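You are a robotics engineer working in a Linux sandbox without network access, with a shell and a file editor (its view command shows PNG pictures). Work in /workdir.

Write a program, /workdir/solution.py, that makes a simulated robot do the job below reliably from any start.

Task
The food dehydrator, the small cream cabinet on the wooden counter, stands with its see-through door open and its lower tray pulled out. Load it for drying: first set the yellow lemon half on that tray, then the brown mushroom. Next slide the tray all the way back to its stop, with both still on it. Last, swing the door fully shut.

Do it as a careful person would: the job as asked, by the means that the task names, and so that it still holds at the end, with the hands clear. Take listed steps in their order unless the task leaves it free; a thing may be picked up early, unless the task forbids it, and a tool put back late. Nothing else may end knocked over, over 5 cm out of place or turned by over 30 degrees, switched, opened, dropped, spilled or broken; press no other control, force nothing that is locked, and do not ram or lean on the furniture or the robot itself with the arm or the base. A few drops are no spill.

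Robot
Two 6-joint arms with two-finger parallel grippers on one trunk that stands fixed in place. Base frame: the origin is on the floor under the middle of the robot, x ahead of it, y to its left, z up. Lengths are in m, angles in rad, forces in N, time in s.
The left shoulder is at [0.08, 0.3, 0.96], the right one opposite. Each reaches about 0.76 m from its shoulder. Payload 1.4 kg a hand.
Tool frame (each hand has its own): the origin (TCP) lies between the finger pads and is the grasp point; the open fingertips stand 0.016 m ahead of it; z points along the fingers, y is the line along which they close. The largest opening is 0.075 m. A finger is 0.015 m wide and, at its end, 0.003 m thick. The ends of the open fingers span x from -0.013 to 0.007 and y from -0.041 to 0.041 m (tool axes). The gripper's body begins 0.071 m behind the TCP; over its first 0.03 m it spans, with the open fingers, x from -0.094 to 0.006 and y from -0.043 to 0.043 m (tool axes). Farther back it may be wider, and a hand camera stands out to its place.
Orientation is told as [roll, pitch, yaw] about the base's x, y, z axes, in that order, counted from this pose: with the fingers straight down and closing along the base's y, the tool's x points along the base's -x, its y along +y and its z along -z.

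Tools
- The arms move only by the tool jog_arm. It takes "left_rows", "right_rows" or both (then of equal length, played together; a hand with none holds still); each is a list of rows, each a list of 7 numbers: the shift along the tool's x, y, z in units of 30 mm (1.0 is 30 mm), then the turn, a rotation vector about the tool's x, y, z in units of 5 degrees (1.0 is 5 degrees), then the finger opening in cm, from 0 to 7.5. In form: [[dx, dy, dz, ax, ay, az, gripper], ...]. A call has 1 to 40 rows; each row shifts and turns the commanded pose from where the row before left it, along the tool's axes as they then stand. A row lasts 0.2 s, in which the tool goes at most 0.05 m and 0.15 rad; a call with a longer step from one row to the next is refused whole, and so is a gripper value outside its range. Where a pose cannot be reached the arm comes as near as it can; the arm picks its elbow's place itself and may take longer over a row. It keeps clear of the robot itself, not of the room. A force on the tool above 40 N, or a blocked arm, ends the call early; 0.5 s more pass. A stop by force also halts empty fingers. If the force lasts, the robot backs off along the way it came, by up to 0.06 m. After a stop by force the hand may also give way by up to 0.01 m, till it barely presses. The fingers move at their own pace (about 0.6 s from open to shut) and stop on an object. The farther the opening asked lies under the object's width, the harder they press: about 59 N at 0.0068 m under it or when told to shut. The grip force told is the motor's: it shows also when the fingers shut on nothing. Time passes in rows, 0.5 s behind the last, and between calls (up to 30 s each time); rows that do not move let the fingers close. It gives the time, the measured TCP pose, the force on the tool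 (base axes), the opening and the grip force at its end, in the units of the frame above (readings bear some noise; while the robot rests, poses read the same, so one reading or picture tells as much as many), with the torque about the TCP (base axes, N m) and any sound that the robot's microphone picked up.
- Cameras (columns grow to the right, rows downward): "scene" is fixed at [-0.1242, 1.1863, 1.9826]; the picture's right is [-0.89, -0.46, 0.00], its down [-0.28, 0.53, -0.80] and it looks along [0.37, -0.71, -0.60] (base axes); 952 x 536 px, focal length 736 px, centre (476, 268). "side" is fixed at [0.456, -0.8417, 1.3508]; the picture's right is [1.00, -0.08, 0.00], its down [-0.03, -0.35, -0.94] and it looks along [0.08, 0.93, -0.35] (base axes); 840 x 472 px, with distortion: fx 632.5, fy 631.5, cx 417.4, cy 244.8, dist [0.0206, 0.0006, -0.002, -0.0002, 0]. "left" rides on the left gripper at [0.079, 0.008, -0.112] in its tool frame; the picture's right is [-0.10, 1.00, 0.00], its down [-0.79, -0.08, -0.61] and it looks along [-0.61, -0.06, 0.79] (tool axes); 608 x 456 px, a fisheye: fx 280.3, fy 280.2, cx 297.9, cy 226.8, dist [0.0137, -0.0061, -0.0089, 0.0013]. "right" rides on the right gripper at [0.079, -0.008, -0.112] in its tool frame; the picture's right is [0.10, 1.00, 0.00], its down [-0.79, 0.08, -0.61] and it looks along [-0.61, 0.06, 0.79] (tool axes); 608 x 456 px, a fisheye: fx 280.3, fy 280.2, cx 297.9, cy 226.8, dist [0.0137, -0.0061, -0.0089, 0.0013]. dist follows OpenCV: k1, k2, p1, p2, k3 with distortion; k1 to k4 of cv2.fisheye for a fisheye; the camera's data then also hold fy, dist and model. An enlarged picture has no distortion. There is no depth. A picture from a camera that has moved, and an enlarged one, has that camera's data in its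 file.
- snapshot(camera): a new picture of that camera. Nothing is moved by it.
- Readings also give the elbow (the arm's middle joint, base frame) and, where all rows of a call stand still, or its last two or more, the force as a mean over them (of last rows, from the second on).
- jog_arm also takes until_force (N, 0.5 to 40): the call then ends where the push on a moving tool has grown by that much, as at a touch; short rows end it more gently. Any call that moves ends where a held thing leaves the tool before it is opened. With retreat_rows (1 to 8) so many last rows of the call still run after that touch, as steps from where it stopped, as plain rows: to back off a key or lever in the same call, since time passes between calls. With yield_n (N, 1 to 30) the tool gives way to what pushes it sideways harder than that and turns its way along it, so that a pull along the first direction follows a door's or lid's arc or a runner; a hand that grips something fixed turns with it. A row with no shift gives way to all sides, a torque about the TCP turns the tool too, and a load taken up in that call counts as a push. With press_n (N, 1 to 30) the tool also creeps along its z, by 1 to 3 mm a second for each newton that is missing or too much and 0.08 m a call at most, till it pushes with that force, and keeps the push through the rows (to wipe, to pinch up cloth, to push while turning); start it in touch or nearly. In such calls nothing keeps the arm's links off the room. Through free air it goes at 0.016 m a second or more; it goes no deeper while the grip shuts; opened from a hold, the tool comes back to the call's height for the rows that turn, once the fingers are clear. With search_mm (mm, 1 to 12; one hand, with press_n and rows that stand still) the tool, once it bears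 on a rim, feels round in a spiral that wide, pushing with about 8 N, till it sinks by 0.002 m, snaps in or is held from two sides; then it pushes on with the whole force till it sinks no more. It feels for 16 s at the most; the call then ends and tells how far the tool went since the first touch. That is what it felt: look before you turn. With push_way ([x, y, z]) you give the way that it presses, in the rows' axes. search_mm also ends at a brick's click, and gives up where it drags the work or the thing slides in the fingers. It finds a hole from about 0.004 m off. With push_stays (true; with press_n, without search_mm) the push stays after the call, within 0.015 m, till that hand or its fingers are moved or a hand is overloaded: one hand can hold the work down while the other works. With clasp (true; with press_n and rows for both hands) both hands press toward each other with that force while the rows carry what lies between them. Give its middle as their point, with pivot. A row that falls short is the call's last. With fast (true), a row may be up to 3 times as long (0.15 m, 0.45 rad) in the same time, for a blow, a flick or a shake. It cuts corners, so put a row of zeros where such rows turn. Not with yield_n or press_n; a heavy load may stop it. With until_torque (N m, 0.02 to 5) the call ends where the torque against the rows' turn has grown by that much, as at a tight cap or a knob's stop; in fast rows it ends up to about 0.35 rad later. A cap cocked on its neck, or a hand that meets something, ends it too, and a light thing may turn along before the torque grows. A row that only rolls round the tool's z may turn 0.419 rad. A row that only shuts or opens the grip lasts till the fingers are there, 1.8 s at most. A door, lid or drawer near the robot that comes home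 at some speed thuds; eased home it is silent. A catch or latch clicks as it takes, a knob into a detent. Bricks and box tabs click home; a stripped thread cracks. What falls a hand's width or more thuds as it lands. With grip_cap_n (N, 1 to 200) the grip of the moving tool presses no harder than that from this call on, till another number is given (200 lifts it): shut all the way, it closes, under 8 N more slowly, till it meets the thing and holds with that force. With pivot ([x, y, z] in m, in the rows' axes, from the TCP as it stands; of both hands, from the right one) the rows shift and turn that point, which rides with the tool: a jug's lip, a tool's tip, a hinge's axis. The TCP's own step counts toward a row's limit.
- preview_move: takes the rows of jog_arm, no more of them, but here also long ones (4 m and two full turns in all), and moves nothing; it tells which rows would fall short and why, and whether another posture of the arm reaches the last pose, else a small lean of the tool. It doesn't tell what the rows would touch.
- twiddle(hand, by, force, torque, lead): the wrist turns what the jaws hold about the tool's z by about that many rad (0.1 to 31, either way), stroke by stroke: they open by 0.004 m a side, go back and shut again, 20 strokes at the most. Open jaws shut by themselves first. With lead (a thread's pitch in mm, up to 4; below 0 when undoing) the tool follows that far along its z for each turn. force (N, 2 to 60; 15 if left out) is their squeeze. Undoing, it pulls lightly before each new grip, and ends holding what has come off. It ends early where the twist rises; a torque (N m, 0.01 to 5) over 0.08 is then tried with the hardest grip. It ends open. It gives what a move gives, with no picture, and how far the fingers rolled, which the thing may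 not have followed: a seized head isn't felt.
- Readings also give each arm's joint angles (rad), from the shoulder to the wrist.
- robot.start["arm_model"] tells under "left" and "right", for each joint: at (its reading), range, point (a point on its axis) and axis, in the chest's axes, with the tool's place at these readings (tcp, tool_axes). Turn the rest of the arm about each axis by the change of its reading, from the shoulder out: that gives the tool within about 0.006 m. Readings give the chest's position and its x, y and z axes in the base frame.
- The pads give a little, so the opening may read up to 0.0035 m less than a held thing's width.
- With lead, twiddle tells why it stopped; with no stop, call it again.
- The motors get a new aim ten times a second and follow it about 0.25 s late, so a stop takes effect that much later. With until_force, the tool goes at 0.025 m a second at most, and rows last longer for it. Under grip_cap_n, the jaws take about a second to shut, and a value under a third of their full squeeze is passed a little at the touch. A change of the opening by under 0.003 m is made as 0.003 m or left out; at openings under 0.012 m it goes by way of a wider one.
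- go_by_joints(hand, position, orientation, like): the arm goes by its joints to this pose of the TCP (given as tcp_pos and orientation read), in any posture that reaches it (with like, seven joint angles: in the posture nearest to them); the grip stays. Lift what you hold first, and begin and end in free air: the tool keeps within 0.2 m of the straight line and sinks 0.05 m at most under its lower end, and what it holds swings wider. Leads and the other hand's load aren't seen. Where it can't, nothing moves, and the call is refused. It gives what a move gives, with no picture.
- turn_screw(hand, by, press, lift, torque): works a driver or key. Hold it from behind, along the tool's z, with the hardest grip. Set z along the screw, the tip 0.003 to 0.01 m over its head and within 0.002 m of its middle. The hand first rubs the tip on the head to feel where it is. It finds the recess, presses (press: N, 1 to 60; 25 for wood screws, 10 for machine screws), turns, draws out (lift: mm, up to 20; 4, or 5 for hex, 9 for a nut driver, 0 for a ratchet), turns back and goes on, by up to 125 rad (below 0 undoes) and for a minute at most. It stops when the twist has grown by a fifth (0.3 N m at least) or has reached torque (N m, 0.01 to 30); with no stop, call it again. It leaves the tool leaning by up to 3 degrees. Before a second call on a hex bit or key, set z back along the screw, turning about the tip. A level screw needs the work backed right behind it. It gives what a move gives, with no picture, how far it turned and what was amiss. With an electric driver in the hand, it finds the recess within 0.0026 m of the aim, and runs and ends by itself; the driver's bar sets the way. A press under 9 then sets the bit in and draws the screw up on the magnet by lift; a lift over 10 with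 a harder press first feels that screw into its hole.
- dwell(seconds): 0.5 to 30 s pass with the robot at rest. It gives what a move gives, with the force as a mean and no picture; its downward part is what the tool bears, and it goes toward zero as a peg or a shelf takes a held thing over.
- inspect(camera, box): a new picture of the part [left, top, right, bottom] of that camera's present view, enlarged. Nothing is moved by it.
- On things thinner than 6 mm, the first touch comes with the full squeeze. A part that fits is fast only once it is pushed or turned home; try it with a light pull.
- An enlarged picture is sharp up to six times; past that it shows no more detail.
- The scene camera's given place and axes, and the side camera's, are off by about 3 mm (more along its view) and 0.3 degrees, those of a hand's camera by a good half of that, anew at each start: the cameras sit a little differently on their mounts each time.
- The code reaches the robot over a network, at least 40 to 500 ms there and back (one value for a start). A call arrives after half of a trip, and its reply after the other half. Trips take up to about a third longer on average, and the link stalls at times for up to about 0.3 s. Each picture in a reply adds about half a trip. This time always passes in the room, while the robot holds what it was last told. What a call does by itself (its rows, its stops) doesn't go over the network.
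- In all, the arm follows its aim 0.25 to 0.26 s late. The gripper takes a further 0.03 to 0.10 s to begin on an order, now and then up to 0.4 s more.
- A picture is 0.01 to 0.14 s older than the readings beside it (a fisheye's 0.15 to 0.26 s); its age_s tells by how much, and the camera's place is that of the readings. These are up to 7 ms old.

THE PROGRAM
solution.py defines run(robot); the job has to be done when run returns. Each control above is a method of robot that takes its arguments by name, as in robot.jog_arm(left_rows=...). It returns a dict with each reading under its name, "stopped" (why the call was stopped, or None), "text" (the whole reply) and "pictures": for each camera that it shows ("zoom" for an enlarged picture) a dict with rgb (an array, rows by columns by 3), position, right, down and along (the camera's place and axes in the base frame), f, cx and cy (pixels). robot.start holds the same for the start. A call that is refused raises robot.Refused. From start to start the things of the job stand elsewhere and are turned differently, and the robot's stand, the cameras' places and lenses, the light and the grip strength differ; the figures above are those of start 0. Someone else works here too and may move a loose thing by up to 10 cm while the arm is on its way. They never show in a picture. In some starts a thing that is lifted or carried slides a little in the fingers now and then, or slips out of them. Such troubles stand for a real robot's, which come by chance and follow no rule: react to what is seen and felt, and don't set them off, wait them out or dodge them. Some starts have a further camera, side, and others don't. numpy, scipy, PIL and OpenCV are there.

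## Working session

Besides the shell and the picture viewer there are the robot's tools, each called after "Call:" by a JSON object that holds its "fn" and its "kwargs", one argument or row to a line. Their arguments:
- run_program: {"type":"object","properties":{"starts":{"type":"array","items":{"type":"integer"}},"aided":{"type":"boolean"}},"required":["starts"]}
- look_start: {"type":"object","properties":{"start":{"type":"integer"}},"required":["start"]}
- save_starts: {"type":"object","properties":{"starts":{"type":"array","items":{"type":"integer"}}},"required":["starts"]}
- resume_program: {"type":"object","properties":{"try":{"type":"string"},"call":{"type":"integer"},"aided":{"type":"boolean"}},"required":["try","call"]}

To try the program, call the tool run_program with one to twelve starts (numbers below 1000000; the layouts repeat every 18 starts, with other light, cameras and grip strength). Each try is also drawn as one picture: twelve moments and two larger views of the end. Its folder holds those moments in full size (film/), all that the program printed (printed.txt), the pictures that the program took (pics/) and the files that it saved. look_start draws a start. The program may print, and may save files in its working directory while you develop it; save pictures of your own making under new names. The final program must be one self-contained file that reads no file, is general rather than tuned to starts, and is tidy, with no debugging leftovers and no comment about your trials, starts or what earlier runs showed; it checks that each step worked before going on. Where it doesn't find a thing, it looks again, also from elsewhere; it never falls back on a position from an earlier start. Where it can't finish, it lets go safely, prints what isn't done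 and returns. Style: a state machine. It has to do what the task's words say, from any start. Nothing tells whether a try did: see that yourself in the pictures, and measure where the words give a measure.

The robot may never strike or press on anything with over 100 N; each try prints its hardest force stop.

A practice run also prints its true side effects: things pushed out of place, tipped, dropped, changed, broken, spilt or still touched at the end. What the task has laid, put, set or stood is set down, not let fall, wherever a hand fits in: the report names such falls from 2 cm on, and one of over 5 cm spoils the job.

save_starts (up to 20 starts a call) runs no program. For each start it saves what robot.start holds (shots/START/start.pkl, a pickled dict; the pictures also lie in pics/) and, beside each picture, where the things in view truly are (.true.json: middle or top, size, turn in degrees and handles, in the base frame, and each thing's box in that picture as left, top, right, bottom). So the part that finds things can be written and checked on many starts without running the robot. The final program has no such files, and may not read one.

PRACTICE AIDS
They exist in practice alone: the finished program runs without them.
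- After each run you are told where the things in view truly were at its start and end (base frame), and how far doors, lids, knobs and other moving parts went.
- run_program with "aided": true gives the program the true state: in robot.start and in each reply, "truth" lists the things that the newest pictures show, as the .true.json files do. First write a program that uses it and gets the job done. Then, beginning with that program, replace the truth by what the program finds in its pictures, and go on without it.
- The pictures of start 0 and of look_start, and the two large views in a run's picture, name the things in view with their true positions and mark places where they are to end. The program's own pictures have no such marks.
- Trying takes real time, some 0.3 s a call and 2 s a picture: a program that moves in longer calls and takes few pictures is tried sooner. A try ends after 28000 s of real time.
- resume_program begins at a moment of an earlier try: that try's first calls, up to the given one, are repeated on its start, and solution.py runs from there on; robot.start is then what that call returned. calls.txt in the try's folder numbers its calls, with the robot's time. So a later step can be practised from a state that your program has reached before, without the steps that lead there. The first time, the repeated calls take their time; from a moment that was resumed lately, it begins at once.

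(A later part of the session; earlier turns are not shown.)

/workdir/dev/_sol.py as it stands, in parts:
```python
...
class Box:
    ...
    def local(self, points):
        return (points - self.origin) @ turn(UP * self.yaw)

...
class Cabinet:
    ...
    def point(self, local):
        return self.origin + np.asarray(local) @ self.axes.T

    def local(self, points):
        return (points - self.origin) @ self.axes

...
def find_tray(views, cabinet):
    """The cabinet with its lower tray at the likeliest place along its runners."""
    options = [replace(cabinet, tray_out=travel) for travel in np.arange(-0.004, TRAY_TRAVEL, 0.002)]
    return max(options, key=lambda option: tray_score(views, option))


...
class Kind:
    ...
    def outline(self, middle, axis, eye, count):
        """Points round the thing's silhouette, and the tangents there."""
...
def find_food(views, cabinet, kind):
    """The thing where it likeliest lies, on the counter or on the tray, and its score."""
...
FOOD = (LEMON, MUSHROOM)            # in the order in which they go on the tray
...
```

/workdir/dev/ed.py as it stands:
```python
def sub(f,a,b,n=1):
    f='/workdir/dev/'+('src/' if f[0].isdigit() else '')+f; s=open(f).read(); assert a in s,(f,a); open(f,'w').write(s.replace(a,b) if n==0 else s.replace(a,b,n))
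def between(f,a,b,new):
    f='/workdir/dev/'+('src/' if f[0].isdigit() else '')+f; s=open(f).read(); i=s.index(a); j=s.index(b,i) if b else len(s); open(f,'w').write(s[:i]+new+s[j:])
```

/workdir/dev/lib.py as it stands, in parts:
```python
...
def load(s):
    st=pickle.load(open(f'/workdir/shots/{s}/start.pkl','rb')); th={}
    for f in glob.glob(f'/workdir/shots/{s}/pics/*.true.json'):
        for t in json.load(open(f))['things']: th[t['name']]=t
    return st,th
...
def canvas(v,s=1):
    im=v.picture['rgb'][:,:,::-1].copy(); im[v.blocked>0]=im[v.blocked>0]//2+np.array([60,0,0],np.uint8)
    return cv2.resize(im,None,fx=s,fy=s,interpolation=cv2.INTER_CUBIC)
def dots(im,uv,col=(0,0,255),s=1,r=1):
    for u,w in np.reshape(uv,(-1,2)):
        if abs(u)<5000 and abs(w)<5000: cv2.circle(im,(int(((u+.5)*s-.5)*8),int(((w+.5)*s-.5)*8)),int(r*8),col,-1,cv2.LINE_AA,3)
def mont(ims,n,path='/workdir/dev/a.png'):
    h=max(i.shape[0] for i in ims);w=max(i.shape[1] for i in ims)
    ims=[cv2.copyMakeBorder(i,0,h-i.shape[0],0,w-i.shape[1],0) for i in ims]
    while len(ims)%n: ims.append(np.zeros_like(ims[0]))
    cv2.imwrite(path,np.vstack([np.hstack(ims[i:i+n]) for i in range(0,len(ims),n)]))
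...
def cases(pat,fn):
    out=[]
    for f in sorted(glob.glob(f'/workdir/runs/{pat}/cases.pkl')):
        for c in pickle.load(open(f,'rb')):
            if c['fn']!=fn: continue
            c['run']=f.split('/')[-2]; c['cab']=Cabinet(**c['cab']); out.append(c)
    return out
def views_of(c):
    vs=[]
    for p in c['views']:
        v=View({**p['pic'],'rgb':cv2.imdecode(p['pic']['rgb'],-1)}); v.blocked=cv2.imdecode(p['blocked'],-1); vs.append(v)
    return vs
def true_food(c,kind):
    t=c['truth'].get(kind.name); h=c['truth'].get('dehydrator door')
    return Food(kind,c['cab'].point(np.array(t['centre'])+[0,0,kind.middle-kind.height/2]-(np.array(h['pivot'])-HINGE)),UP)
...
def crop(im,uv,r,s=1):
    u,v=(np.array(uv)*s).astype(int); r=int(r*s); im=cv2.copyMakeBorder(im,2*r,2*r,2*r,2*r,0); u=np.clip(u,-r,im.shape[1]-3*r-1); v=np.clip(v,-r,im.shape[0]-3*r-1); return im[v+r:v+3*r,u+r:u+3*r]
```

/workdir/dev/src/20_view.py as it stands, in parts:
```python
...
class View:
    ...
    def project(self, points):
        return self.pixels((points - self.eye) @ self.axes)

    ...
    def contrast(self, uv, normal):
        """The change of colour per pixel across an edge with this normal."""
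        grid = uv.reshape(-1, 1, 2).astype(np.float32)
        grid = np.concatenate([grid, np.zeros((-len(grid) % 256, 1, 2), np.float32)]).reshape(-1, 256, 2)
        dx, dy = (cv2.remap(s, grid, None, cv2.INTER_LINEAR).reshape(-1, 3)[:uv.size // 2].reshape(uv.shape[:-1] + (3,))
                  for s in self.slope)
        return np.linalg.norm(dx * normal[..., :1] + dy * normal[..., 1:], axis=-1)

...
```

```bash
cd /workdir/dev && sed -n '/^push_tray/,$p' ../runs/014_start3/dev.txt | cut -c1-200 | head -50;  sed -n '/^push_tray/,$p' ../runs/014_start23/dev.txt | cut -c1-200 | head -40
```

```text
push_tray t=121.5
    follow #54 r at [-197.8  -55.8   43.3] [-2.2 69.1] miss [-2.9  0.7 -5.8] F [-3.7 -2.1  1.1] w 8.5 f 0.0
    follow #55 r at [-192.6  -57.1   50.7] [-3. 70.] miss [ 2.2 -0.5  1.7] F [ 2.   0.7 -3.1] w 8.5 f 0.0
    sight_cabinet #56 share 0.66 shift [-8.7  0.9 -0.7] turn [0.  0.6 0.6]
    follow #57 r at [-179.4  -56.1   49.9] [-2.4 70.4] miss [-0.6  0.4  0.8] F [-3.8 -1.8  2.1] w 8.5 f 0.1
    follow #58 r at [-166.1  -56.2   49.1] [-2.2 70. ] miss [-1.2  0.3  0.1] F [-4.5 -1.6  0.4] w 8.5 f 0.0
    follow #59 r at [-146.8  -45.8   51.7] [-0.  69.8] miss [-7.  10.6  2.6] F [-8.6 -1.2  2.3] w 8.5 f 0.1
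    follow #60 r at [-101.2  -52.6   49.7] [-0.1 70. ] miss [-6.4  3.8  0.6] F [-10.3  -1.3   1.4] w 8.5 f 0.0
    follow #61 r at [-55.5 -56.6  52. ] [-0.1 70. ] miss [-5.6 -0.1  3. ] F [-10.8  -1.1   1.6] w 8.5 f 0.0
    follow #62 r at [-12.2 -55.1  51.1] [-0.2 70.2] miss [-7.3  1.4  2.1] F [-11.1  -1.7   1.9] w 8.5 f 0.0
    follow #63 r at [ -9.1 -56.3  49.9] [-0.2 70.4] miss [-6.2  0.1  0.9] F [-2.6  2.4  2.6] w 8.5 f 0.0
    follow #64 r at [ -5.3 -65.6  36.5] [-1.5 69. ] miss [ -5.3  -9.1 -12.5] F [-7.  -0.6 -0.2] w 8.5 f 0.1
    follow #65 r at [ -3.7 -65.6  35.9] [-1.5 68.7] miss [ -6.7  -9.1 -13.1] F [-10.6  -3.1   0.7] w 8.5 f 0.0
    follow #66 r at [  0.1 -64.7  34.8] [-1.5 68.8] miss [ -5.9  -8.3 -14.2] F [-10.3  -3.2   0.4] w 8.5 f 0.1
    follow #67 r at [  2.  -64.5  34.8] [-1.7 68.7] miss [ -7.1  -8.1 -14.3] F [-11.   -2.5   1. ] w 8.5 f 0.0
    follow #68 r at [  4.6 -64.1  33.8] [-1.8 68.4] miss [ -7.5  -7.6 -15.3] F [-12.4  -3.4   1. ] w 8.5 f 0.2
    follow #69 r at [  5.9 -63.3  32.6] [-1.7 67.8] miss [ -9.1  -6.9 -16.5] F [-14.6  -2.    1.6] w 8.5 f 0.0
    follow #70 r at [  7.3 -62.6  31.1] [-1.7 67.2] miss [-10.8  -6.2 -17.9] F [-15.5  -3.    1. ] w 8.1 f 0.0
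    follow #71 r at [  8.8 -61.6  29.3] [-1.6 66.9] miss [-12.2  -5.2 -19.7] F [-13.6  -3.1   1.8] w 8.1 f 0.0
    follow #72 r at [  9.5 -61.6  28.4] [-1.6 66.2] miss [-14.6  -5.2 -20.6] F [-26.1  -6.    2.2] w 8.1 f 0.3
    follow #73 r at [ 14.4 -62.   28.3] [-1.7 66.6] miss [-12.7  -5.7 -20.8] F [-25.6  -7.    2.8] w 8.1 f 0.0
    follow #74 r at [ 17.3 -62.4  28.9] [-1.8 66.7] miss [-12.7  -6.  -20.2] F [-15.2  -3.3   1.4] w 8.1 f 0.1
    follow #75 r at [ 20.1 -62.4  29. ] [-1.9 66.6] miss [-13.   -6.  -20.1] F [-15.9  -3.1   0.4] w 8.1 f 0.0
    press #75 reached 14.9
    follow #76 r at [-216.2  -69.6   38.6] [-2.3 69.9] miss [ -1.2 -13.1 -10.4] F [ 5.2  2.1 -1.9] w 8.5 f 0.0
    follow #77 r at [-216.   -55.9   50.8] [-2.6 70.2] miss [-1.1  0.6  1.7] F [ 1.  -1.5 -1. ] w 8.5 f 0.0
survey t=173.7
    follow #78 r at [-299.5 -260.   166.8] [11.1 41.6] miss [ 0.5 -0.  -3.2] F [-2.8  0.7 -2.5] w 8.5 f 0.0
    sight_cabinet #79 share 0.71 shift [-5.1 -0.9  3.8] turn [ 0.5  0.3 -0.9]
    find_tray #81 26 true 0.0
    find_cans #81 [[-123.0, -324.0], [-111.0, -414.0], [-111.0, -666.0]]
Traceback (most recent call last):
  File "solution.py", line 1684, in run
    try: job.run()
         ~~~~~~~^^
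  File "solution.py", line 1331, in run
    state = state()
  File "solution.py", line 1680, in g
    try: return f()
                ~^^
  File "solution.py", line 1438, in survey
    found = [find_food(views, self.cabinet, kind) for kind in FOOD]
             ~~~~~~~~~^^^^^^^^^^^^^^^^^^^^^^^^^^^
  File "solution.py", line 1634, in g
    r=f(*a,**k); _say('   ',name,f'#{len(_LOG)-1}',show(r,*a,**k)); return r
  File "solution.py", line 851, in find_food
    food, _ = fit_food(views, Food.resting(kind, spots[spot], axes[lie]), [0.005, 0.005, 0.001], solids)
              ~~~~~~~~^^^^^^^^^^^^^^^^^^^^^^^^^^^^^^^^^^^^^^^^^^^^^^^^^^^^^^^^^^^^^^^^^^^^^^^^^^^^^^^^^^
  File "solution.py", line 825, in fit_food
    x, _, share = fit_edges(shape_of, views, np.diag(spread), (7, 5, 3, 2, 2))
push_tray t=116.0
    follow #54 r at [-198.9  -83.2   44.1] [17.2 75.5] miss [-2.9 -1.1 -3.3] F [-2.4 -3.1  1.5] w 8.6 f 0.1
    sight_cabinet #55 share 0.70 shift [-5.8 -2.1 -2.3] turn [-0.6  0.1  0.2]
    follow #56 r at [-179.5  -81.9   48.1] [17.2 75.8] miss [0.5 0.2 0.7] F [-1.9  0.1  0.9] w 8.6 f 0.1
    follow #57 r at [-165.4  -83.2   47.7] [17.2 75.9] miss [ 0.6 -1.   0.3] F [-3.5 -1.5 -0.4] w 8.6 f 0.0
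    follow #58 r at [-143.3  -82.7   48. ] [17.1 75.5] miss [-2.3 -0.6  0.6] F [-8.7 -4.5  1.9] w 8.4 f 0.0
    follow #59 r at [-97.1 -82.8  48.3] [16.8 75.7] miss [-1.1 -0.6  0.9] F [-9.9 -5.6  0.9] w 8.4 f 0.1
    follow #60 r at [-52.  -82.7  48.3] [16.8 75.6] miss [-1.  -0.5  0.9] F [-11.8  -5.4   1.6] w 8.4 f 0.1
    follow #61 r at [ -6.3 -83.2  49. ] [16.9 75.8] miss [-0.3 -1.   1.6] F [-12.2  -5.5   1.1] w 8.4 f 0.1
    follow #62 r at [ -3.3 -81.4  48.6] [16.8 76.1] miss [0.7 0.8 1.1] F [-11.4  -4.8   2.2] w 8.4 f 0.1
    follow #63 r at [ -0.7 -81.9  48.7] [16.8 76.2] miss [0.4 0.2 1.2] F [-11.5  -5.6   1.4] w 8.4 f 0.1
    follow #64 r at [  1.1 -82.2  48.6] [16.9 75.6] miss [-0.9 -0.1  1.1] F [-15.8  -7.3   1.8] w 8.4 f 0.0
    follow #65 r at [  1.4 -82.5  48.6] [17.  74.1] miss [-3.5 -0.4  1.2] F [-21.4  -9.8   3.3] w 8.2 f 0.1
    follow #66 r at [  2.3 -82.5  48.8] [17.1 73.5] miss [-5.7 -0.3  1.4] F [-19.  -10.7   3.9] w 8.2 f 0.1
    follow #67 r at [  4.5 -82.2  49.1] [17.4 73. ] miss [-6.5 -0.1  1.7] F [-17.5  -7.7   5.4] w 8.2 f 0.0
    follow #68 r at [ 10.7 -80.5  50.4] [17.6 74.6] miss [-3.3  1.7  3. ] F [-6.9 -2.8  4.4] w 8.6 f 1.0
    follow #69 r at [ 13.6 -79.8  50.5] [17.5 75.4] miss [-3.4  2.3  3.1] F [-5.2 -2.4  3.8] w 8.7 f 0.7
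    ! 70 {'right hand out of reach, approached as far as the arm can': 'row 1 (row 1: the arm is stretched; short by 0.005 m and 0.0 rad)'}
    follow #70 r at [ 13.6 -79.8  50.5] [17.5 75.4] miss [-6.4  2.3  3.1] F [-5.1 -1.4  4.6] w 8.6 f 0.7
    ! 71 {'right hand out of reach, approached as far as the arm can': 'row 2 (row 2: the arm is stretched; short by 0.004 m and 0.0 rad)'}
    follow #71 r at [ 14.2 -80.   50.4] [17.7 75.6] miss [-8.8  2.1  3. ] F [-4.5 -1.9  4.3] w 8.6 f 1.4
    ! 72 {'right hand out of reach, approached as far as the arm can': 'row 1 (row 1: the arm is stretched; short by 0.004 m and 0.0 rad)'}
    follow #72 r at [ 14.5 -80.   50.1] [17.8 75.7] miss [-11.5   2.1   2.7] F [-4.6 -2.3  6.5] w 8.6 f 0.4
    press #72 reached 10.5
    follow #73 r at [-53.5 -83.3  35.5] [16.7 76.1] miss [  2.6  -1.2 -11.9] F [ 6.7  2.3 -0.8] w 8.6 f 0.0
    follow #74 r at [-55.9 -82.5  44.8] [17.  75.9] miss [ 0.1 -0.3 -2.6] F [ 2.4  0.6 -2.3] w 8.6 f 0.0
survey t=158.6
    follow #75 r at [-302.3 -260.1  174.2] [10.3 42.6] miss [-2.3 -0.1  4.2] F [-0.6 -1.6 -3. ] w 8.6 f 0.0
    sight_cabinet #76 share 0.81 shift [-9.1 -1.2  3.8] turn [ 1.5  1.  -1. ]
    find_tray #78 2 true 0.0
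    find_cans #78 [[-117.0, -468.0], [-111.0, -546.0], [-153.0, -624.0], [-219.0, -576.0]]
Traceback (most recent call last):
  File "solution.py", line 1684, in run
    try: job.run()
         ~~~~~~~^^
  File "solution.py", line 1331, in run
    state = state()
  File "solution.py", line 1680, in g
    try: return f()
                ~^^
```

```bash
cd /workdir/dev && for s in 0 1 7 11 17; do echo == $s; sed -n '/^push_tray/,/^survey/p' ../runs/014_start$s/dev.txt | cut -c1-150 | sed -E 's/follow //; s/ w [0-9.]+ f [0-9.]+//' | head -32; done; ls ../runs/014_start8 ../runs/014_start8/pics | head -30
```

```text
== 0
push_tray t=225.7
    #98 r at [-196.5  -77.5   43.8] [ 0.1 69.4] miss [-1.2 -0.1 -5.2] F [-2.5 -3.   1.3]
    #99 r at [-194.6  -75.4   49.8] [ 0.1 69.8] miss [0.7 1.9 0.7] F [-1.4 -2.8 -1.8]
    sight_cabinet #100 share 0.65 shift [-10.8  -2.5  -4.7] turn [-0.3  0.2  0.2]
    #101 r at [-180.1  -78.1   49.2] [-0.1 70.1] miss [-0.8 -0.7  0.1] F [-2.9 -2.   1. ]
    #102 r at [-166.5  -78.1   50.1] [-0.1 70.2] miss [-1.2 -0.7  1.1] F [-4.6 -1.6  1.3]
    #103 r at [-148.1  -65.    53.4] [ 2.4 70.3] miss [-7.9 12.3  4.3] F [-9.  -2.4  1.8]
    #104 r at [-103.9  -65.7   52.8] [ 3.4 70.7] miss [-8.7 11.6  3.7] F [-9.5 -1.1  1.3]
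    #105 r at [-60.7 -67.3  52.2] [ 4.8 70.8] miss [-10.5  10.    3.1] F [-10.4  -0.6   2.2]
    #106 r at [-17.3 -69.2  51.7] [ 5.9 71. ] miss [-12.    8.    2.6] F [-10.3   0.2   1.7]
    #107 r at [-16.5 -71.4  51.8] [ 6.6 70.9] miss [-13.3   5.8   2.8] F [-6.   2.5  0.6]
    #108 r at [-14.2 -74.5  50.6] [ 7.4 71.3] miss [-14.    2.7   1.5] F [-7.2  2.6  4.2]
    #109 r at [-10.5 -75.   50.8] [ 7.3 71.4] miss [-13.2   2.3   1.7] F [-11.6   0.    1.9]
    #110 r at [ -7.8 -75.1  50.8] [ 7.2 71.3] miss [-13.5   2.2   1.8] F [-11.7   1.3   1.1]
    #111 r at [ -4.4 -75.4  50.7] [ 7.2 71.4] miss [-13.1   1.9   1.7] F [-9.1  1.7  2.6]
    #112 r at [ -1.6 -75.7  50.9] [ 7.1 71.3] miss [-13.3   1.6   1.8] F [-11.7   0.3   1.2]
    ! 113 {'heard': 'thud'}
    #113 r at [  1.7 -75.5  50.9] [ 7.1 71.3] miss [-13.    1.7   1.8] F [-12.3  -0.4   0.9]
    #114 r at [  2.1 -75.5  50.9] [ 7.1 70.4] miss [-15.6   1.7   1.8] F [-16.9  -1.6   2.3]
    #115 r at [  2.5 -75.5  51. ] [ 7.2 69.7] miss [-18.2   1.7   1.9] F [-20.7  -2.8   4.8]
    #116 r at [  3.1 -75.5  50.9] [ 7.1 68.6] miss [-20.6   1.7   1.8] F [-23.4  -3.5   5.8]
    press #116 reached -1.6
    #117 r at [ -55.6 -115.1   30.4] [ 0.1 69.9] miss [ -0.1 -37.8 -18.7] F [ 4.7  1.8 -1.8]
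    #118 r at [-56.7 -78.   54.3] [ 0.2 70.3] miss [-1.4 -0.7  5.2] F [-4.4 -3.6  0.5]
survey t=273.1
== 1
push_tray t=114.6
    #58 r at [-195.1  -55.3   48.2] [-2.9 76.1] miss [-1.1  1.2  0.7] F [-2.5 -2.9  2.1]
    sight_cabinet #59 share 0.65 shift [-6.2 -2.1 -0.8] turn [-0.4 -0.1 -0. ]
    #60 r at [-176.7  -55.7   47.5] [-3.2 76. ] miss [1.3 0.8 0.1] F [-4.8 -1.6  1.2]
    #61 r at [-163.9  -55.4   47.4] [-3.1 76. ] miss [ 0.2  1.1 -0.1] F [-4.7 -0.7  0.6]
    #62 r at [-140.2  -56.7   46.7] [-3.2 75.8] miss [-1.2 -0.2 -0.7] F [-7.6 -2.1  1.2]
    #63 r at [-95.4 -56.3  47.2] [-3.4 75.5] miss [-1.3  0.1 -0.2] F [-7.6 -3.2  1.9]
    #64 r at [-50.  -56.4  47.4] [-3.5 75.5] miss [-0.9  0.  -0. ] F [-8.8 -2.7  0.4]
    #65 r at [ -4.5 -56.7  48.1] [-3.5 75.4] miss [-0.4 -0.2  0.7] F [-11.6  -3.5   0.3]
    #66 r at [ -2.7 -56.6  48.2] [-3.5 75.5] miss [-0.7 -0.1  0.8] F [-11.2  -3.    1.2]
    #67 r at [ -0.4 -56.3  47.8] [-3.6 75.5] miss [-1.3  0.1  0.4] F [-11.6  -3.4  -0.1]
    ! 68 {'heard': 'thud'}
    #68 r at [  4.3 -56.4  47.7] [-3.4 75.6] miss [0.4 0.1 0.3] F [-12.   -2.7   0.8]
    #69 r at [  4.8 -56.4  47.9] [-3.6 74.7] miss [-2.1  0.   0.5] F [-14.4  -3.8   1.4]
    #70 r at [  5.2 -56.5  48. ] [-3.8 73.7] miss [-4.7 -0.1  0.6] F [-19.2  -4.9   1.5]
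    #71 r at [  5.7 -56.6  48.2] [-3.8 73. ] miss [-7.2 -0.2  0.8] F [-20.6  -5.6   3.8]
    press #71 reached -0.2
    #72 r at [-53.7 -57.1  42.5] [-3.1 75.1] miss [ 0.3 -0.6 -4.9] F [6.9 2.6 0. ]
survey t=148.9
== 7
== 11
push_tray t=120.8
    #54 r at [-193.8  -61.4   45.7] [-0.8 69.1] miss [ 1.7  1.  -3.4] F [-2.3 -3.5  1.2]
    sight_cabinet #55 share 0.64 shift [-0.5 -0.7 -1.1] turn [ 0.3 -0.2 -1.1]
    #56 r at [-179.2  -63.3   49.5] [-0.9 70.5] miss [ 0.3 -1.   0.4] F [-3.3 -2.  -0.1]
    #57 r at [-165.6  -63.2   48.5] [-1.3 70.6] miss [-0.1 -0.9 -0.5] F [-3.4 -1.9  0. ]
    #58 r at [-145.4  -58.7   53. ] [-1.2 70.7] miss [-4.9  3.6  4. ] F [-9.  -2.6  1.4]
    #59 r at [-100.4  -61.3   52.1] [-1.2 70.8] miss [-5.   1.1  3.1] F [-8.7 -2.6  2.1]
    #60 r at [-55.1 -60.7  52. ] [-1.2 70.8] miss [-4.6  1.7  2.9] F [-9.5 -1.7  0.9]
    #61 r at [ -8.8 -62.2  51.4] [-1.  71.1] miss [-3.3  0.2  2.4] F [-8.3 -2.8  2.5]
    #62 r at [ -6.6 -61.8  51.3] [-0.9 71.5] miss [-3.2  0.5  2.3] F [-9.7 -2.7  2.8]
    #63 r at [ -2.3 -61.2  50.8] [-1.  71.9] miss [-1.8  1.2  1.7] F [-9.2 -0.8  3.5]
    #64 r at [  1.  -61.2  51.2] [-1.1 71.9] miss [-1.6  1.2  2.2] F [-4.4  0.2  1.9]
    #65 r at [  3.3 -60.5  50.8] [-1.1 72.1] miss [-2.3  1.9  1.8] F [-9.8 -1.9  2.9]
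    #66 r at [  6.3 -61.2  50.9] [-1.2 72.1] miss [-2.2  1.1  1.8] F [-11.1  -1.3   2.8]
    #67 r at [  8.1 -61.4  50.6] [-1.2 71.9] miss [-3.5  0.9  1.5] F [-11.7  -2.2   2.8]
    #68 r at [  8.8 -61.7  50.4] [-1.4 71.2] miss [-5.8  0.6  1.3] F [-20.5  -5.7   4.4]
    #69 r at [  8.8 -59.3  50.5] [-1.4 70.5] miss [-8.7  3.1  1.4] F [-17.9  -2.8   3.5]
    press #69 reached 4.3
    #70 r at [-55.1 -68.2  34.2] [-1.3 70.3] miss [  0.4  -5.8 -14.9] F [ 5.   2.6 -1.9]
    #71 r at [-55.5 -63.2  49. ] [-0.9 70.1] miss [-0.1 -0.8 -0. ] F [ 0.6 -0.4 -2.4]
survey t=161.6
== 17
push_tray t=167.9
    #77 r at [-194.7  -61.1   48.6] [-2.1 69.6] miss [ 1.   0.6 -0.5] F [-3.1 -4.   0.9]
    sight_cabinet #78 share 0.55 shift [-1.9 -1.  -2.4] turn [ 0.2 -0.  -0.5]
    #79 r at [-179.1  -61.    49.8] [-2.3 70.3] miss [0.6 0.8 0.7] F [-3.9 -1.5  0.9]
    #80 r at [-165.8  -62.7   49.9] [-2.5 70.3] miss [-0.1 -0.9  0.8] F [-3.8 -2.8 -0.1]
    #81 r at [-145.   -61.4   42.5] [-2.7 69.2] miss [-4.3  0.2 -6.5] F [-6.  -1.5  0.4]
    #82 r at [-101.2  -61.5   49. ] [-2.7 69. ] miss [-5.5  0.2 -0.1] F [-7.9 -2.3  0.1]
    #83 r at [-55.7 -61.8  52.7] [-2.3 69.3] miss [-5.  -0.1  3.6] F [-7.7 -3.3 -0.1]
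    #84 r at [ -9.8 -62.   52.3] [-3.1 69.7] miss [-4.1 -0.3  3.2] F [-12.4  -4.5   0.4]
    #85 r at [ -7.3 -62.   52.1] [-3.1 70. ] miss [-3.6 -0.3  3. ] F [-11.   -4.2   1.1]
    #86 r at [ -3.6 -61.9  51.7] [-3.1 70.5] miss [-2.9 -0.2  2.7] F [-10.   -3.    0.3]
    #87 r at [  0.1 -61.6  51.7] [-3.1 70.5] miss [-2.2  0.1  2.6] F [-10.1  -4.1   0.5]
    #88 r at [  2.8 -61.8  51.8] [-3.1 70.5] miss [-2.4 -0.1  2.8] F [-9.9 -3.7  1. ]
    ! 89 {'heard': 'thud'}
    #89 r at [  5.2 -61.7  51.8] [-3.2 70.1] miss [-3.1  0.   2.8] F [-12.5  -3.7   0.9]
    #90 r at [  5.5 -61.8  52. ] [-3.3 69.4] miss [-5.8 -0.2  2.9] F [-13.8  -5.4   0.9]
    #91 r at [  6.  -61.9  51.6] [-3.6 68.7] miss [-8.3 -0.3  2.6] F [-21.8  -7.9   1.9]
    #92 r at [  6.2 -61.8  52. ] [-4.  68.4] miss [-11.   -0.2   2.9] F [-16.6  -4.5   2.5]
    press #92 reached 2.0
    #93 r at [-55.  -63.4  42.1] [-2.2 69.9] miss [ 0.7 -1.6 -7. ] F [ 6.   3.3 -0.4]
survey t=207.3
../runs/014_start8:
calls.txt
cases.pkl
dev.txt
film
film.png
log.pkl
pics
printed.txt
solution.py

../runs/014_start8/pics:
000_left.json
000_left.png
000_right.json
000_right.png
000_scene.json
000_scene.png
000_side.json
000_side.png
001_zoom.json
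001_zoom.png
002_zoom.json
002_zoom.png
005_right.json
005_right.png
006_zoom.json
006_zoom.png
007_zoom.json
007_zoom.png
```

```bash
cd /workdir/dev && python3 - <<'E'
from ed import *
sub('20_view.py','''        grid = uv.reshape(-1, 1, 2).astype(np.float32)
        grid = np.concatenate([grid, np.zeros((-len(grid) % 256, 1, 2), np.float32)]).reshape(-1, 256, 2)
        dx, dy = (cv2.remap(s, grid, None, cv2.INTER_LINEAR).reshape(-1, 3)[:uv.size // 2].reshape(uv.shape[:-1] + (3,))
                  for s in self.slope)
''','''        if uv.size == 0:
            return np.zeros(uv.shape[:-1])
        dx, dy = (cv2.remap(slope, uv.astype(np.float32), None, cv2.INTER_LINEAR) for slope in self.slope)
''')
E
grep -n "contrast(" src/*.py
cat > t1.py <<'E'
from lib import *
ims=[]
for c in cases('014*','find_tray'):
    tr=c['truth']['lower dehydrator tray']['now']
    if tr>0.1: continue
    vs=views_of(c); cab=find_tray(vs,c['cab'])
    out=[c['run'],len(vs),round(cab.tray_out*1000)]
    im=canvas(vs[0],2)
    for k in FOOD:
        f,s=find_food(vs,cab,k); out+=[k.name[:3],(cab.local(f.middle)*1000).round(),round(s,2),'true',(cab.local(true_food(c,k).middle)*1000).round()]
        dots(im,vs[0].project(k.outline(f.middle,f.axis,vs[0].eye,16)[0]),s=2)
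    print(*out)
    ims.append(crop(im,vs[0].project(cab.point([0,0,.08])),110,2))
c=cases('014_start8','spot_food')[0]; ims.append(cv2.resize(canvas(views_of(c)[0]),(586,440))[:,70:510])
mont(ims,4)
E
python3 t1.py
```

```text
src/20_view.py:80:    def contrast(self, uv, normal):
src/20_view.py:112:        profile = self.contrast(line, normal[:, None])
014_start0 3 0 lem [104.  29.  57.] 0.89 true [82. 14. 59.] mus [115. -90.  73.] 0.57 true [ 71. -95.  71.]
014_start1 3 0 lem [87. 17. 58.] 0.94 true [80. 12. 59.] mus [ 78. -72.  71.] 0.79 true [ 61. -81.  73.]
014_start11 3 0 lem [113.  55.  57.] 0.95 true [100.  46.  59.] mus [-117. -344.   28.] 0.45 true [142. -96.  72.]
014_start17 3 0 lem [105. -55.  58.] 0.94 true [ 98. -59.  59.] mus [86. 54. 72.] 0.76 true [80. 49. 73.]
014_start23 3 2 lem [91.  4. 59.] 0.98 true [84.  1. 59.] mus [-125. -475.   27.] 0.5 true [ 99. -73.  74.]
014_start3 3 26 lem [100.  41.  58.] 0.91 true [98. 37. 59.] mus [ 84. -18.  71.] 0.48 true [ 86. -35.  74.]
```

View /workdir/dev/a.png

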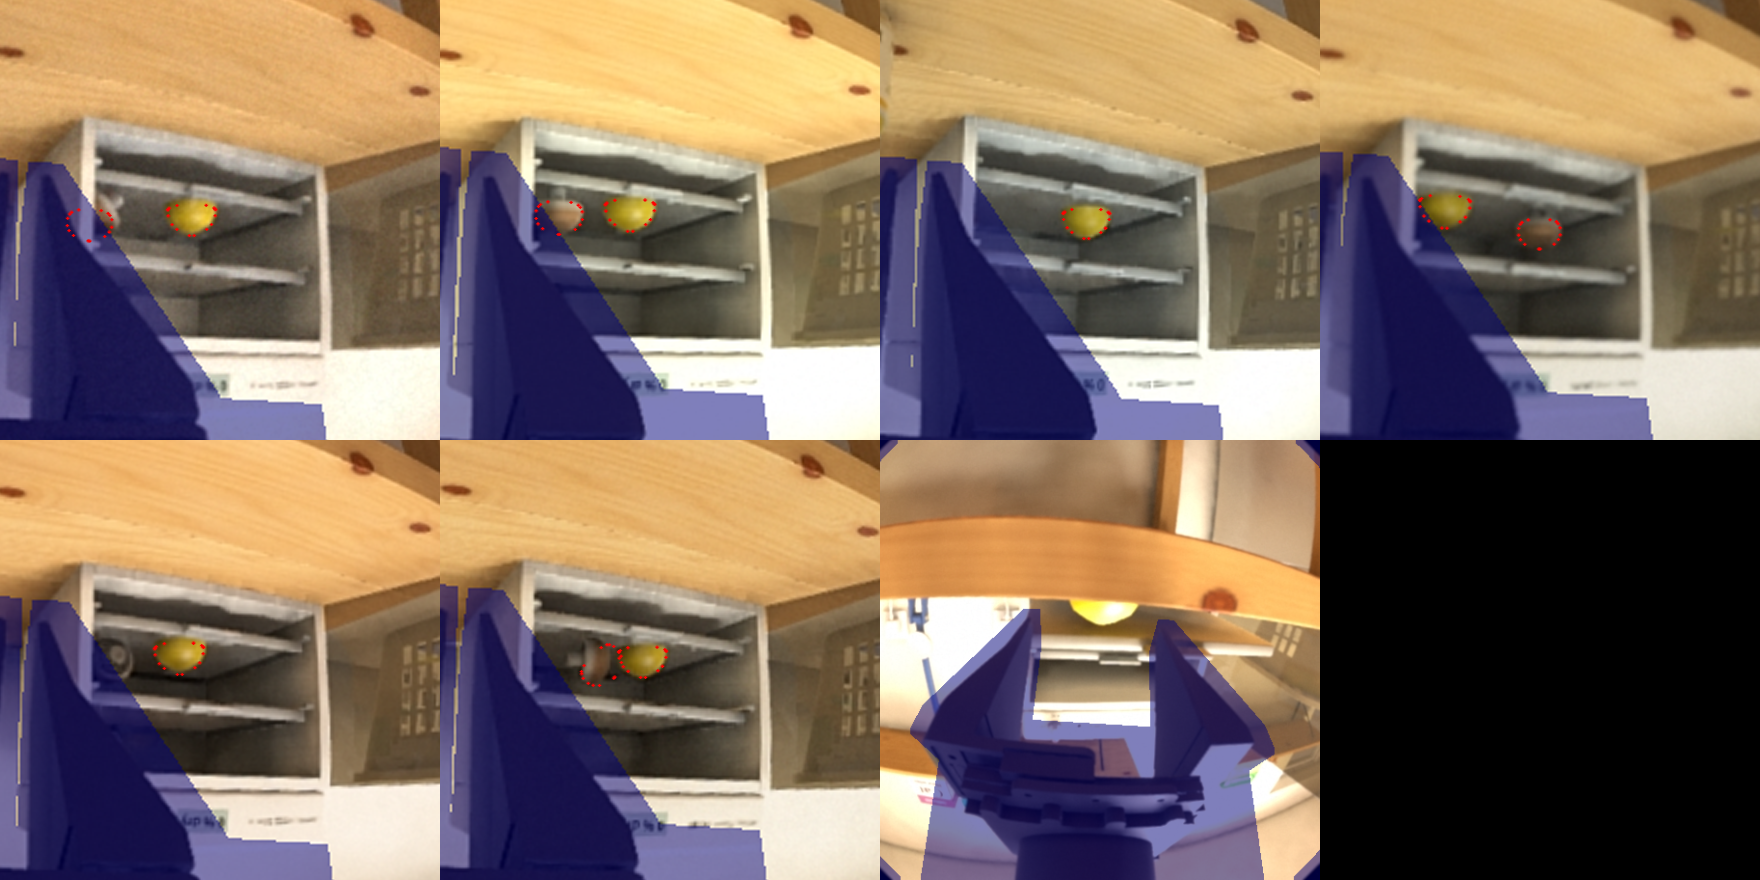

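```bash
cd /workdir/dev && cat > t1.py <<'E'
from lib import *
for s in (0,1,3,7,11,17,23):
    L=pickle.load(open(f'/workdir/runs/014_start{s}/log.pkl','rb')); last=None; out=[]
    for i,(n,k,r) in enumerate(L):
        for t in r.get('truth') or []:
            if t['name']=='mushroom':
                c=np.array(t['centre'])
                if last is None or np.linalg.norm(c-last)>0.004: out.append(f"#{i} z{1000*(c[2]-.9):.0f} t{t.get('tilt')}")
                last=c
    print(s,'; '.join(out))
print([t for t in r.get('truth') or [] if t['name']=='mushroom'])
E
python3 t1.py; tail -12 ../runs/014_start7/dev.txt | cut -c1-160; grep -n "" ../runs/014_start7/dev.txt | sed -n '/set_down/,$p' | tail -42 | head -22 | cut -c1-170
```

```text
0 #0 z22 t0; #83 z48 t0; #85 z86 t3; #86 z90 t2; #88 z81 t2; #89 z74 t2; #90 z66 t3; #103 z65 t50; #104 z64 t45; #105 z64 t45; #106 z64 t45; #109 z64 t45; #111 z64 t45; #113 z64 t45
1 #0 z22 t0; #44 z50 t1; #46 z95 t1; #48 z74 t1; #49 z67 t1; #62 z66 t0; #63 z66 t0; #64 z66 t0; #65 z66 t0; #68 z66 t0
3 #0 z22 t0; #39 z52 t2; #41 z91 t3; #43 z73 t3; #44 z68 t3; #59 z66 t0; #60 z66 t0; #61 z66 t0; #62 z66 t0; #64 z69 t86; #73 z67 t81
7 #0 z22 t0; #38 z50 t1; #40 z87 t3; #42 z81 t3; #43 z72 t3; #44 z66 t7; #46 z64 t45
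11 #0 z22 t0; #40 z56 t1; #42 z92 t0; #44 z81 t1; #45 z72 t1; #46 z66 t0; #58 z69 t90; #59 z65 t171; #60 z65 t171; #61 z65 t171; #63 z65 t171
17 #0 z22 t0; #62 z51 t1; #64 z95 t1; #65 z93 t1; #67 z78 t1; #68 z66 t1; #81 z66 t0; #82 z66 t0; #83 z66 t0; #84 z66 t0; #86 z66 t0; #87 z66 t0
23 #0 z22 t0; #39 z53 t0; #41 z91 t1; #43 z73 t1; #44 z66 t1; #58 z66 t0; #59 z66 t0; #60 z66 t41; #61 z67 t81; #68 z67 t81
[{'name': 'mushroom', 'centre': [0.826, 0.059, 0.967], 'size': [0.05, 0.05, 0.044], 'yaw': 92.0, 'tilt': 81, 'foot_top_z': [0.93, 1.004]}]
  File "solution.py", line 389, in nearest_edges
    profile = self.contrast(line, normal[:, None])
  File "solution.py", line 360, in contrast
    dx, dy = (cv2.remap(s, grid, None, cv2.INTER_LINEAR).reshape(-1, 3)[:uv.size // 2].reshape(uv.shape[:-1] + (3,))
    ^^^^^^
  File "solution.py", line 360, in <genexpr>
    dx, dy = (cv2.remap(s, grid, None, cv2.INTER_LINEAR).reshape(-1, 3)[:uv.size // 2].reshape(uv.shape[:-1] + (3,))
              ~~~~~~~~~^^^^^^^^^^^^^^^^^^^^^^^^^^^^^^^^^
cv2.error: OpenCV(4.12.0) /io/opencv/modules/imgproc/src/imgwarp.cpp:1703: error: (-215:Assertion failed) !_map1.empty() in function 'remap'


end 122.5
65:    follow #47 r at [-63.6 -48.4 102.1] [16.9 55.1] miss [0.4 0.1 1.6] F [-10.9  -3.   -3.5] w 64.4 f 0.1
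66:survey t=116.3
67:    follow #48 r at [-301.2 -260.   170.6] [10.1 42.3] miss [-1.2  0.   0.6] F [ 0.2  0.1 -1.4] w 64.4 f 0.0
68:    sight_cabinet #49 share 0.91 shift [ 0.7 -0.1  2.3] turn [-0.6 -0.5  0.4]
69:    find_tray #51 160 true 0.16
70:    find_cans #51 [[-111.0, -612.0], [-117.0, -528.0], [-81.0, -678.0]]
71:    find_food #51 lemon half [-77.1  50.1  59.2] tilt 0 score 0.89 true [-79.  48.  59.] tilt 0
72:Traceback (most recent call last):
73:  File "solution.py", line 1684, in run
74:    try: job.run()
75:         ~~~~~~~^^
76:  File "solution.py", line 1331, in run
77:    state = state()
78:  File "solution.py", line 1680, in g
79:    try: return f()
80:                ~^^
81:  File "solution.py", line 1438, in survey
82:    found = [find_food(views, self.cabinet, kind) for kind in FOOD]
83:             ~~~~~~~~~^^^^^^^^^^^^^^^^^^^^^^^^^^^
84:  File "solution.py", line 1634, in g
85:    r=f(*a,**k); _say('   ',name,f'#{len(_LOG)-1}',show(r,*a,**k)); return r
86:  File "solution.py", line 851, in find_food
```

```bash
cd /workdir/dev && ls; sed -n '/^take/,$p' ../runs/014_start7/dev.txt | sed -n '/mushroom/,$p' | grep -n "" | sed -n '12,42p' | cut -c1-175; head -c 1500 ../runs/013_start5/printed.txt; tail -30 ../runs/013_start5/solution.py | cut -c1-200
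```

```text
_sol.py
a.png
base.py
cam.py
ed.py
ed1.py
fitdims.py
lib.py
m_scene0.png
m_scene1.png
m_scene2.png
m_side0.png
m_side1.png
m_side2.png
mk.sh
mont.py
rep.sh
replay.py
smoke.py
src
src_v1
summ.py
t1.py
t_cab.py
t_col.py
t_col2.py
t_hand.py
t_hyst.py
t_lag.py
t_lay.py
t_plan.py
t_plan2.py
t_prof.py
t_room.py
t_sag.py
t_spot.py
t_spot2.py
t_things.py
t_tray.py
x_dev.py
x_hyst.py
x_touch.py
12:take t=86.6
13:    shut #37 r 1.8 w 48.0 f 1.0
14:    follow #38 r at [-216.2 -412.5   61.6] [-22.8  54.7] miss [ 0.7 -0.2 -0.2] F [ 3.8 -1.4 -0.1] w 48.0 f 1.3
15:carry t=92.9
16:    sight_cabinet #39 share 0.86 shift [-0.1 -0.6 -0.8] turn [ 0.2  0.1 -0. ]
17:    spot_food #39 mushroom None  true [-213. -413.   50.] tilt 1
18:    follow #40 r at [-66.3 -48.9  99.2] [16.8 54.9] miss [-0.1  0.7  0.6] F [-6.4 -2.6 -2. ] w 48.0 f 1.1
19:set_down t=106.1 spot [-62.  -46.7  43. ] [16.6 54.8] merit 24 held [-4.6  1.6  2.7]
20:    sight_cabinet #41 share 0.69 shift [-0.5  0.4 -5. ] turn [ 0.1  0.5 -0.5]
21:    spot_food #41 mushroom [-64.9 -46.7  87. ] tilt 0 [-2.3 -1.1 -1.9] true [-65. -47.  87.] tilt 3
22:    follow #42 r at [-64.1 -50.   88.5] [16.4 54.4] miss [-0.2 -1.5 -0. ] F [-0.1 -0.2  1.7] w 48.0 f 1.3
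23:    follow #43 r at [-63.6 -47.4  79.9] [16.6 54.7] miss [ 0.3  1.1 -0.6] F [1.3 0.9 2. ] w 48.0 f 0.8
24:    follow #44 r at [-62.  -48.9  74.7] [16.8 55.5] miss [ 2.  -0.4  4.2] F [11.   3.8  3.4] w 48.0 f 0.8
25:    follow #45 r at [-59.3 -47.4  73.2] [16.7 56.3] miss [4.7 1.1 6.6] F [1.6 0.6 0.2] w 47.3 f 1.6
26:    follow #47 r at [-63.6 -48.4 102.1] [16.9 55.1] miss [0.4 0.1 1.6] F [-10.9  -3.   -3.5] w 64.4 f 0.1
27:survey t=116.3
28:    follow #48 r at [-301.2 -260.   170.6] [10.1 42.3] miss [-1.2  0.   0.6] F [ 0.2  0.1 -1.4] w 64.4 f 0.0
29:    sight_cabinet #49 share 0.91 shift [ 0.7 -0.1  2.3] turn [-0.6 -0.5  0.4]
30:    find_tray #51 160 true 0.16
31:    find_cans #51 [[-111.0, -612.0], [-117.0, -528.0], [-81.0, -678.0]]
32:    find_food #51 lemon half [-77.1  50.1  59.2] tilt 0 score 0.89 true [-79.  48.  59.] tilt 0
33:Traceback (most recent call last):
34:  File "solution.py", line 1684, in run
35:    try: job.run()
36:         ~~~~~~~^^
37:  File "solution.py", line 1331, in run
38:    state = state()
39:  File "solution.py", line 1680, in g
40:    try: return f()
41:                ~^^
42:  File "solution.py", line 1438, in survey
0.0473 2.7
[('mushroom', [0.568, -0.245, 0.961], 1, 51.0)]
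[('mushroom', [0.569, -0.243, 0.964], 25, 33.0)]
[('mushroom', [0.575, -0.25, 0.92], 45, 25.0)]
[('mushroom', [0.575, -0.25, 0.92], 45, 25.0)]
[('mushroom', [0.575, -0.25, 0.92], 45, 25.0)]
import numpy as np
from scipy.spatial.transform import Rotation as Rt
def run(robot):
    S={}
    def jog(rows,**k): S.update(robot.jog_arm(right_rows=[list(map(float,r)) for r in rows],**k))
    def R(): return Rt.from_euler('xyz',S['right_orientation']).as_matrix()@np.diag([-1,1,-1.])
    def mv(d,w,n=4): jog([[*(np.array(d)@R()/0.03/n),0,0,0,w]]*n)
    def pics():
        r=robot.snapshot(camera='right'); print([(t['name'],t['centre'],t.get('tilt'),t.get('yaw')) for t in r['truth'] if t['name'] in('mushroom',)])
    jog([[0]*6+[0]]*2,grip_cap_n=2); print(S['right_grip_width'],S['right_gripper_force'])
    mv([0,0,0.05],0); pics()
    jog([[0,0,0,0,0,1,0]]*6); pics()
    jog([[0]*6+[7.5]]*2); jog([[0,0,0,0,0,-1,7.5]]*6); pics()
    mv([-0.08,0,0.0],7.5); pics()
    mv([-0.06,0,0.09],7.5,6); pics()
    robot.snapshot(camera='scene'); robot.snapshot(camera='side')
```

```bash
cd /workdir/dev && cat t_plan2.py | head -60; cat smoke.py; cat replay.py
```

```text
from lib import *
class R: pass
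for s in range(18):
    st,th=load(s); T=true_cab(th); r=R(); r.start=st; rd=dict(st); arms=[Arm(r,h,rd) for h in('right','left')]
    cans=[CAN.post(np.array(th[n]['centre'][:2]+[.9])) for n in th if ' can' in n]
    fixed=T.shell()+T.tray(True)+[T.dial(),T.counter()]+T.off_limits()+cans
    t=time.time(); out=f'{s} push'
    for a in arms:
        p=plan_push(a,T,fixed+T.door()); out+=f' {a.hand[0]} {p.merit*1000:.0f} Y{T.local(p.home[0])[1]:.3f} t{np.degrees(np.arccos(-p.home[1][2,2])):.0f} y{np.degrees(np.arctan2(p.home[1][1,2],p.home[1][0,2])):.0f}'
    C=replace(T,tray_out=0)
    for i in range(3):
        w=max((plan_swing(a,C,fixed) for a in arms),key=lambda w:w.merit); q=C.local(w.poses[-1][0])
        out+=f' | {w.arm.hand[0]} to {np.degrees(w.end_angle):.0f} m{w.merit+.2*w.end_angle:.3f} r{np.linalg.norm((q-HINGE)[:2]):.2f} z{q[2]:.2f} t{np.degrees(np.arccos(-w.poses[-1][1][2,2])):.0f}'
        if i==0:
            try:
                P=plan_path(w.arm,w.poses[0],0,fixed+C.door()); out+=f' path gap {min(clearance(w.arm,p,R_,0,fixed+C.door()) for p,R_ in P):.3f} start {clearance(w.arm,*w.arm.pose(),.075,fixed+C.door()):.3f}'
            except Blocked: out+=' NOPATH'
        C=replace(C,door_angle=w.end_angle)
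        if w.end_angle==0: break
    print(out,f'{time.time()-t:.1f}s')
"""Loose replay: kinematic fake arm + pictures from the log nearest in pose; catches exceptions only."""
from lib import *
import tempfile
L=getlog(sys.argv[1]); st=L[0][2]
class Fake:
    class Refused(Exception): pass
    def __init__(s): s.start=st; s.r={k:v for k,v in st.items() if k!='pictures'}; s.P={h:pose_of(st,h) for h in('left','right')}
    def jog_arm(s,**k):
        for h in s.P:
            p,R=s.P[h]
            for row in k.get(h+'_rows',[]):
                assert np.linalg.norm(row[:3])*.03<=.05 and np.linalg.norm(row[3:6])*ROW_TURN<=.15,row
                p=p+R@np.array(row[:3])*.03; R=R@turn(np.array(row[3:6])*ROW_TURN); s.r[h+'_grip_width']=row[6]/100 or .05; s.r[h+'_gripper_force']=3.*(row[6]==0)
            s.P[h]=p,R; s.r[h+'_tcp_pos']=p; s.r[h+'_orientation']=Rotation.from_matrix(R@FINGERS_DOWN).as_euler('xyz')
        return {**s.r,'stopped':None,'text':''}
    def snapshot(s,camera): return next(r for n,k,r in L if n=='snapshot' and k['camera']==camera)
    def inspect(s,camera,box): return min((x for x in L if x[0]=='inspect' and x[1]['camera']==camera),key=lambda x:np.abs(np.subtract(x[1]['box'],box)).sum())[2]
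os.chdir(tempfile.mkdtemp()); G={}; exec(open('/workdir/dev/_sol.py').read()+open('/workdir/dev/x_dev.py').read(),G)
rec=G['_Rec'](Fake()); j=G['Job'](rec); G['_J'][0]=j
G['spot_food']=lambda v,c,f:f
G['Arm'].sight=lambda *a:True
t=time.time()
def do(n):
    global t
    r=getattr(j,n)(); print(n,'->',r and r.__name__,f'{time.time()-t:.1f}s'); t=time.time()
for n in 'locate survey approach close_in take carry set_down'.split(): do(n)
j.kind=G['MUSHROOM']
for n in 'approach close_in take recover carry set_down push_tray swing_door check_door give_up'.split(): do(n)
os.system('grep find_ dev.txt')
"""replay.py RUN : rerun dev build on a log (same calls), in a temp dir; leaves cases.pkl in the run folder"""
from lib import *
import tempfile,shutil
class Replay:
    class Refused(Exception): pass
    def __init__(s,L): s.L=L; s.start=L[0][2]; s.i=0
    def __getattr__(s,n):
        def f(**k):
            s.i+=1
            if s.i>=len(s.L) or s.L[s.i][0]!=n: raise SystemExit(f'diverged at {s.i}')
            return s.L[s.i][2]
        return f
run=sys.argv[1]; L=getlog(run); d=tempfile.mkdtemp(); os.chdir(d)
G={}; exec(open('/workdir/dev/_sol.py').read()+open('/workdir/dev/x_dev.py').read(),G)
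try: G['run'](Replay(L))
except SystemExit as e: print(e)
shutil.copy('cases.pkl',f'/workdir/runs/{run}/cases.pkl'); shutil.copy('dev.txt',f'/workdir/runs/{run}/replay.txt')
```

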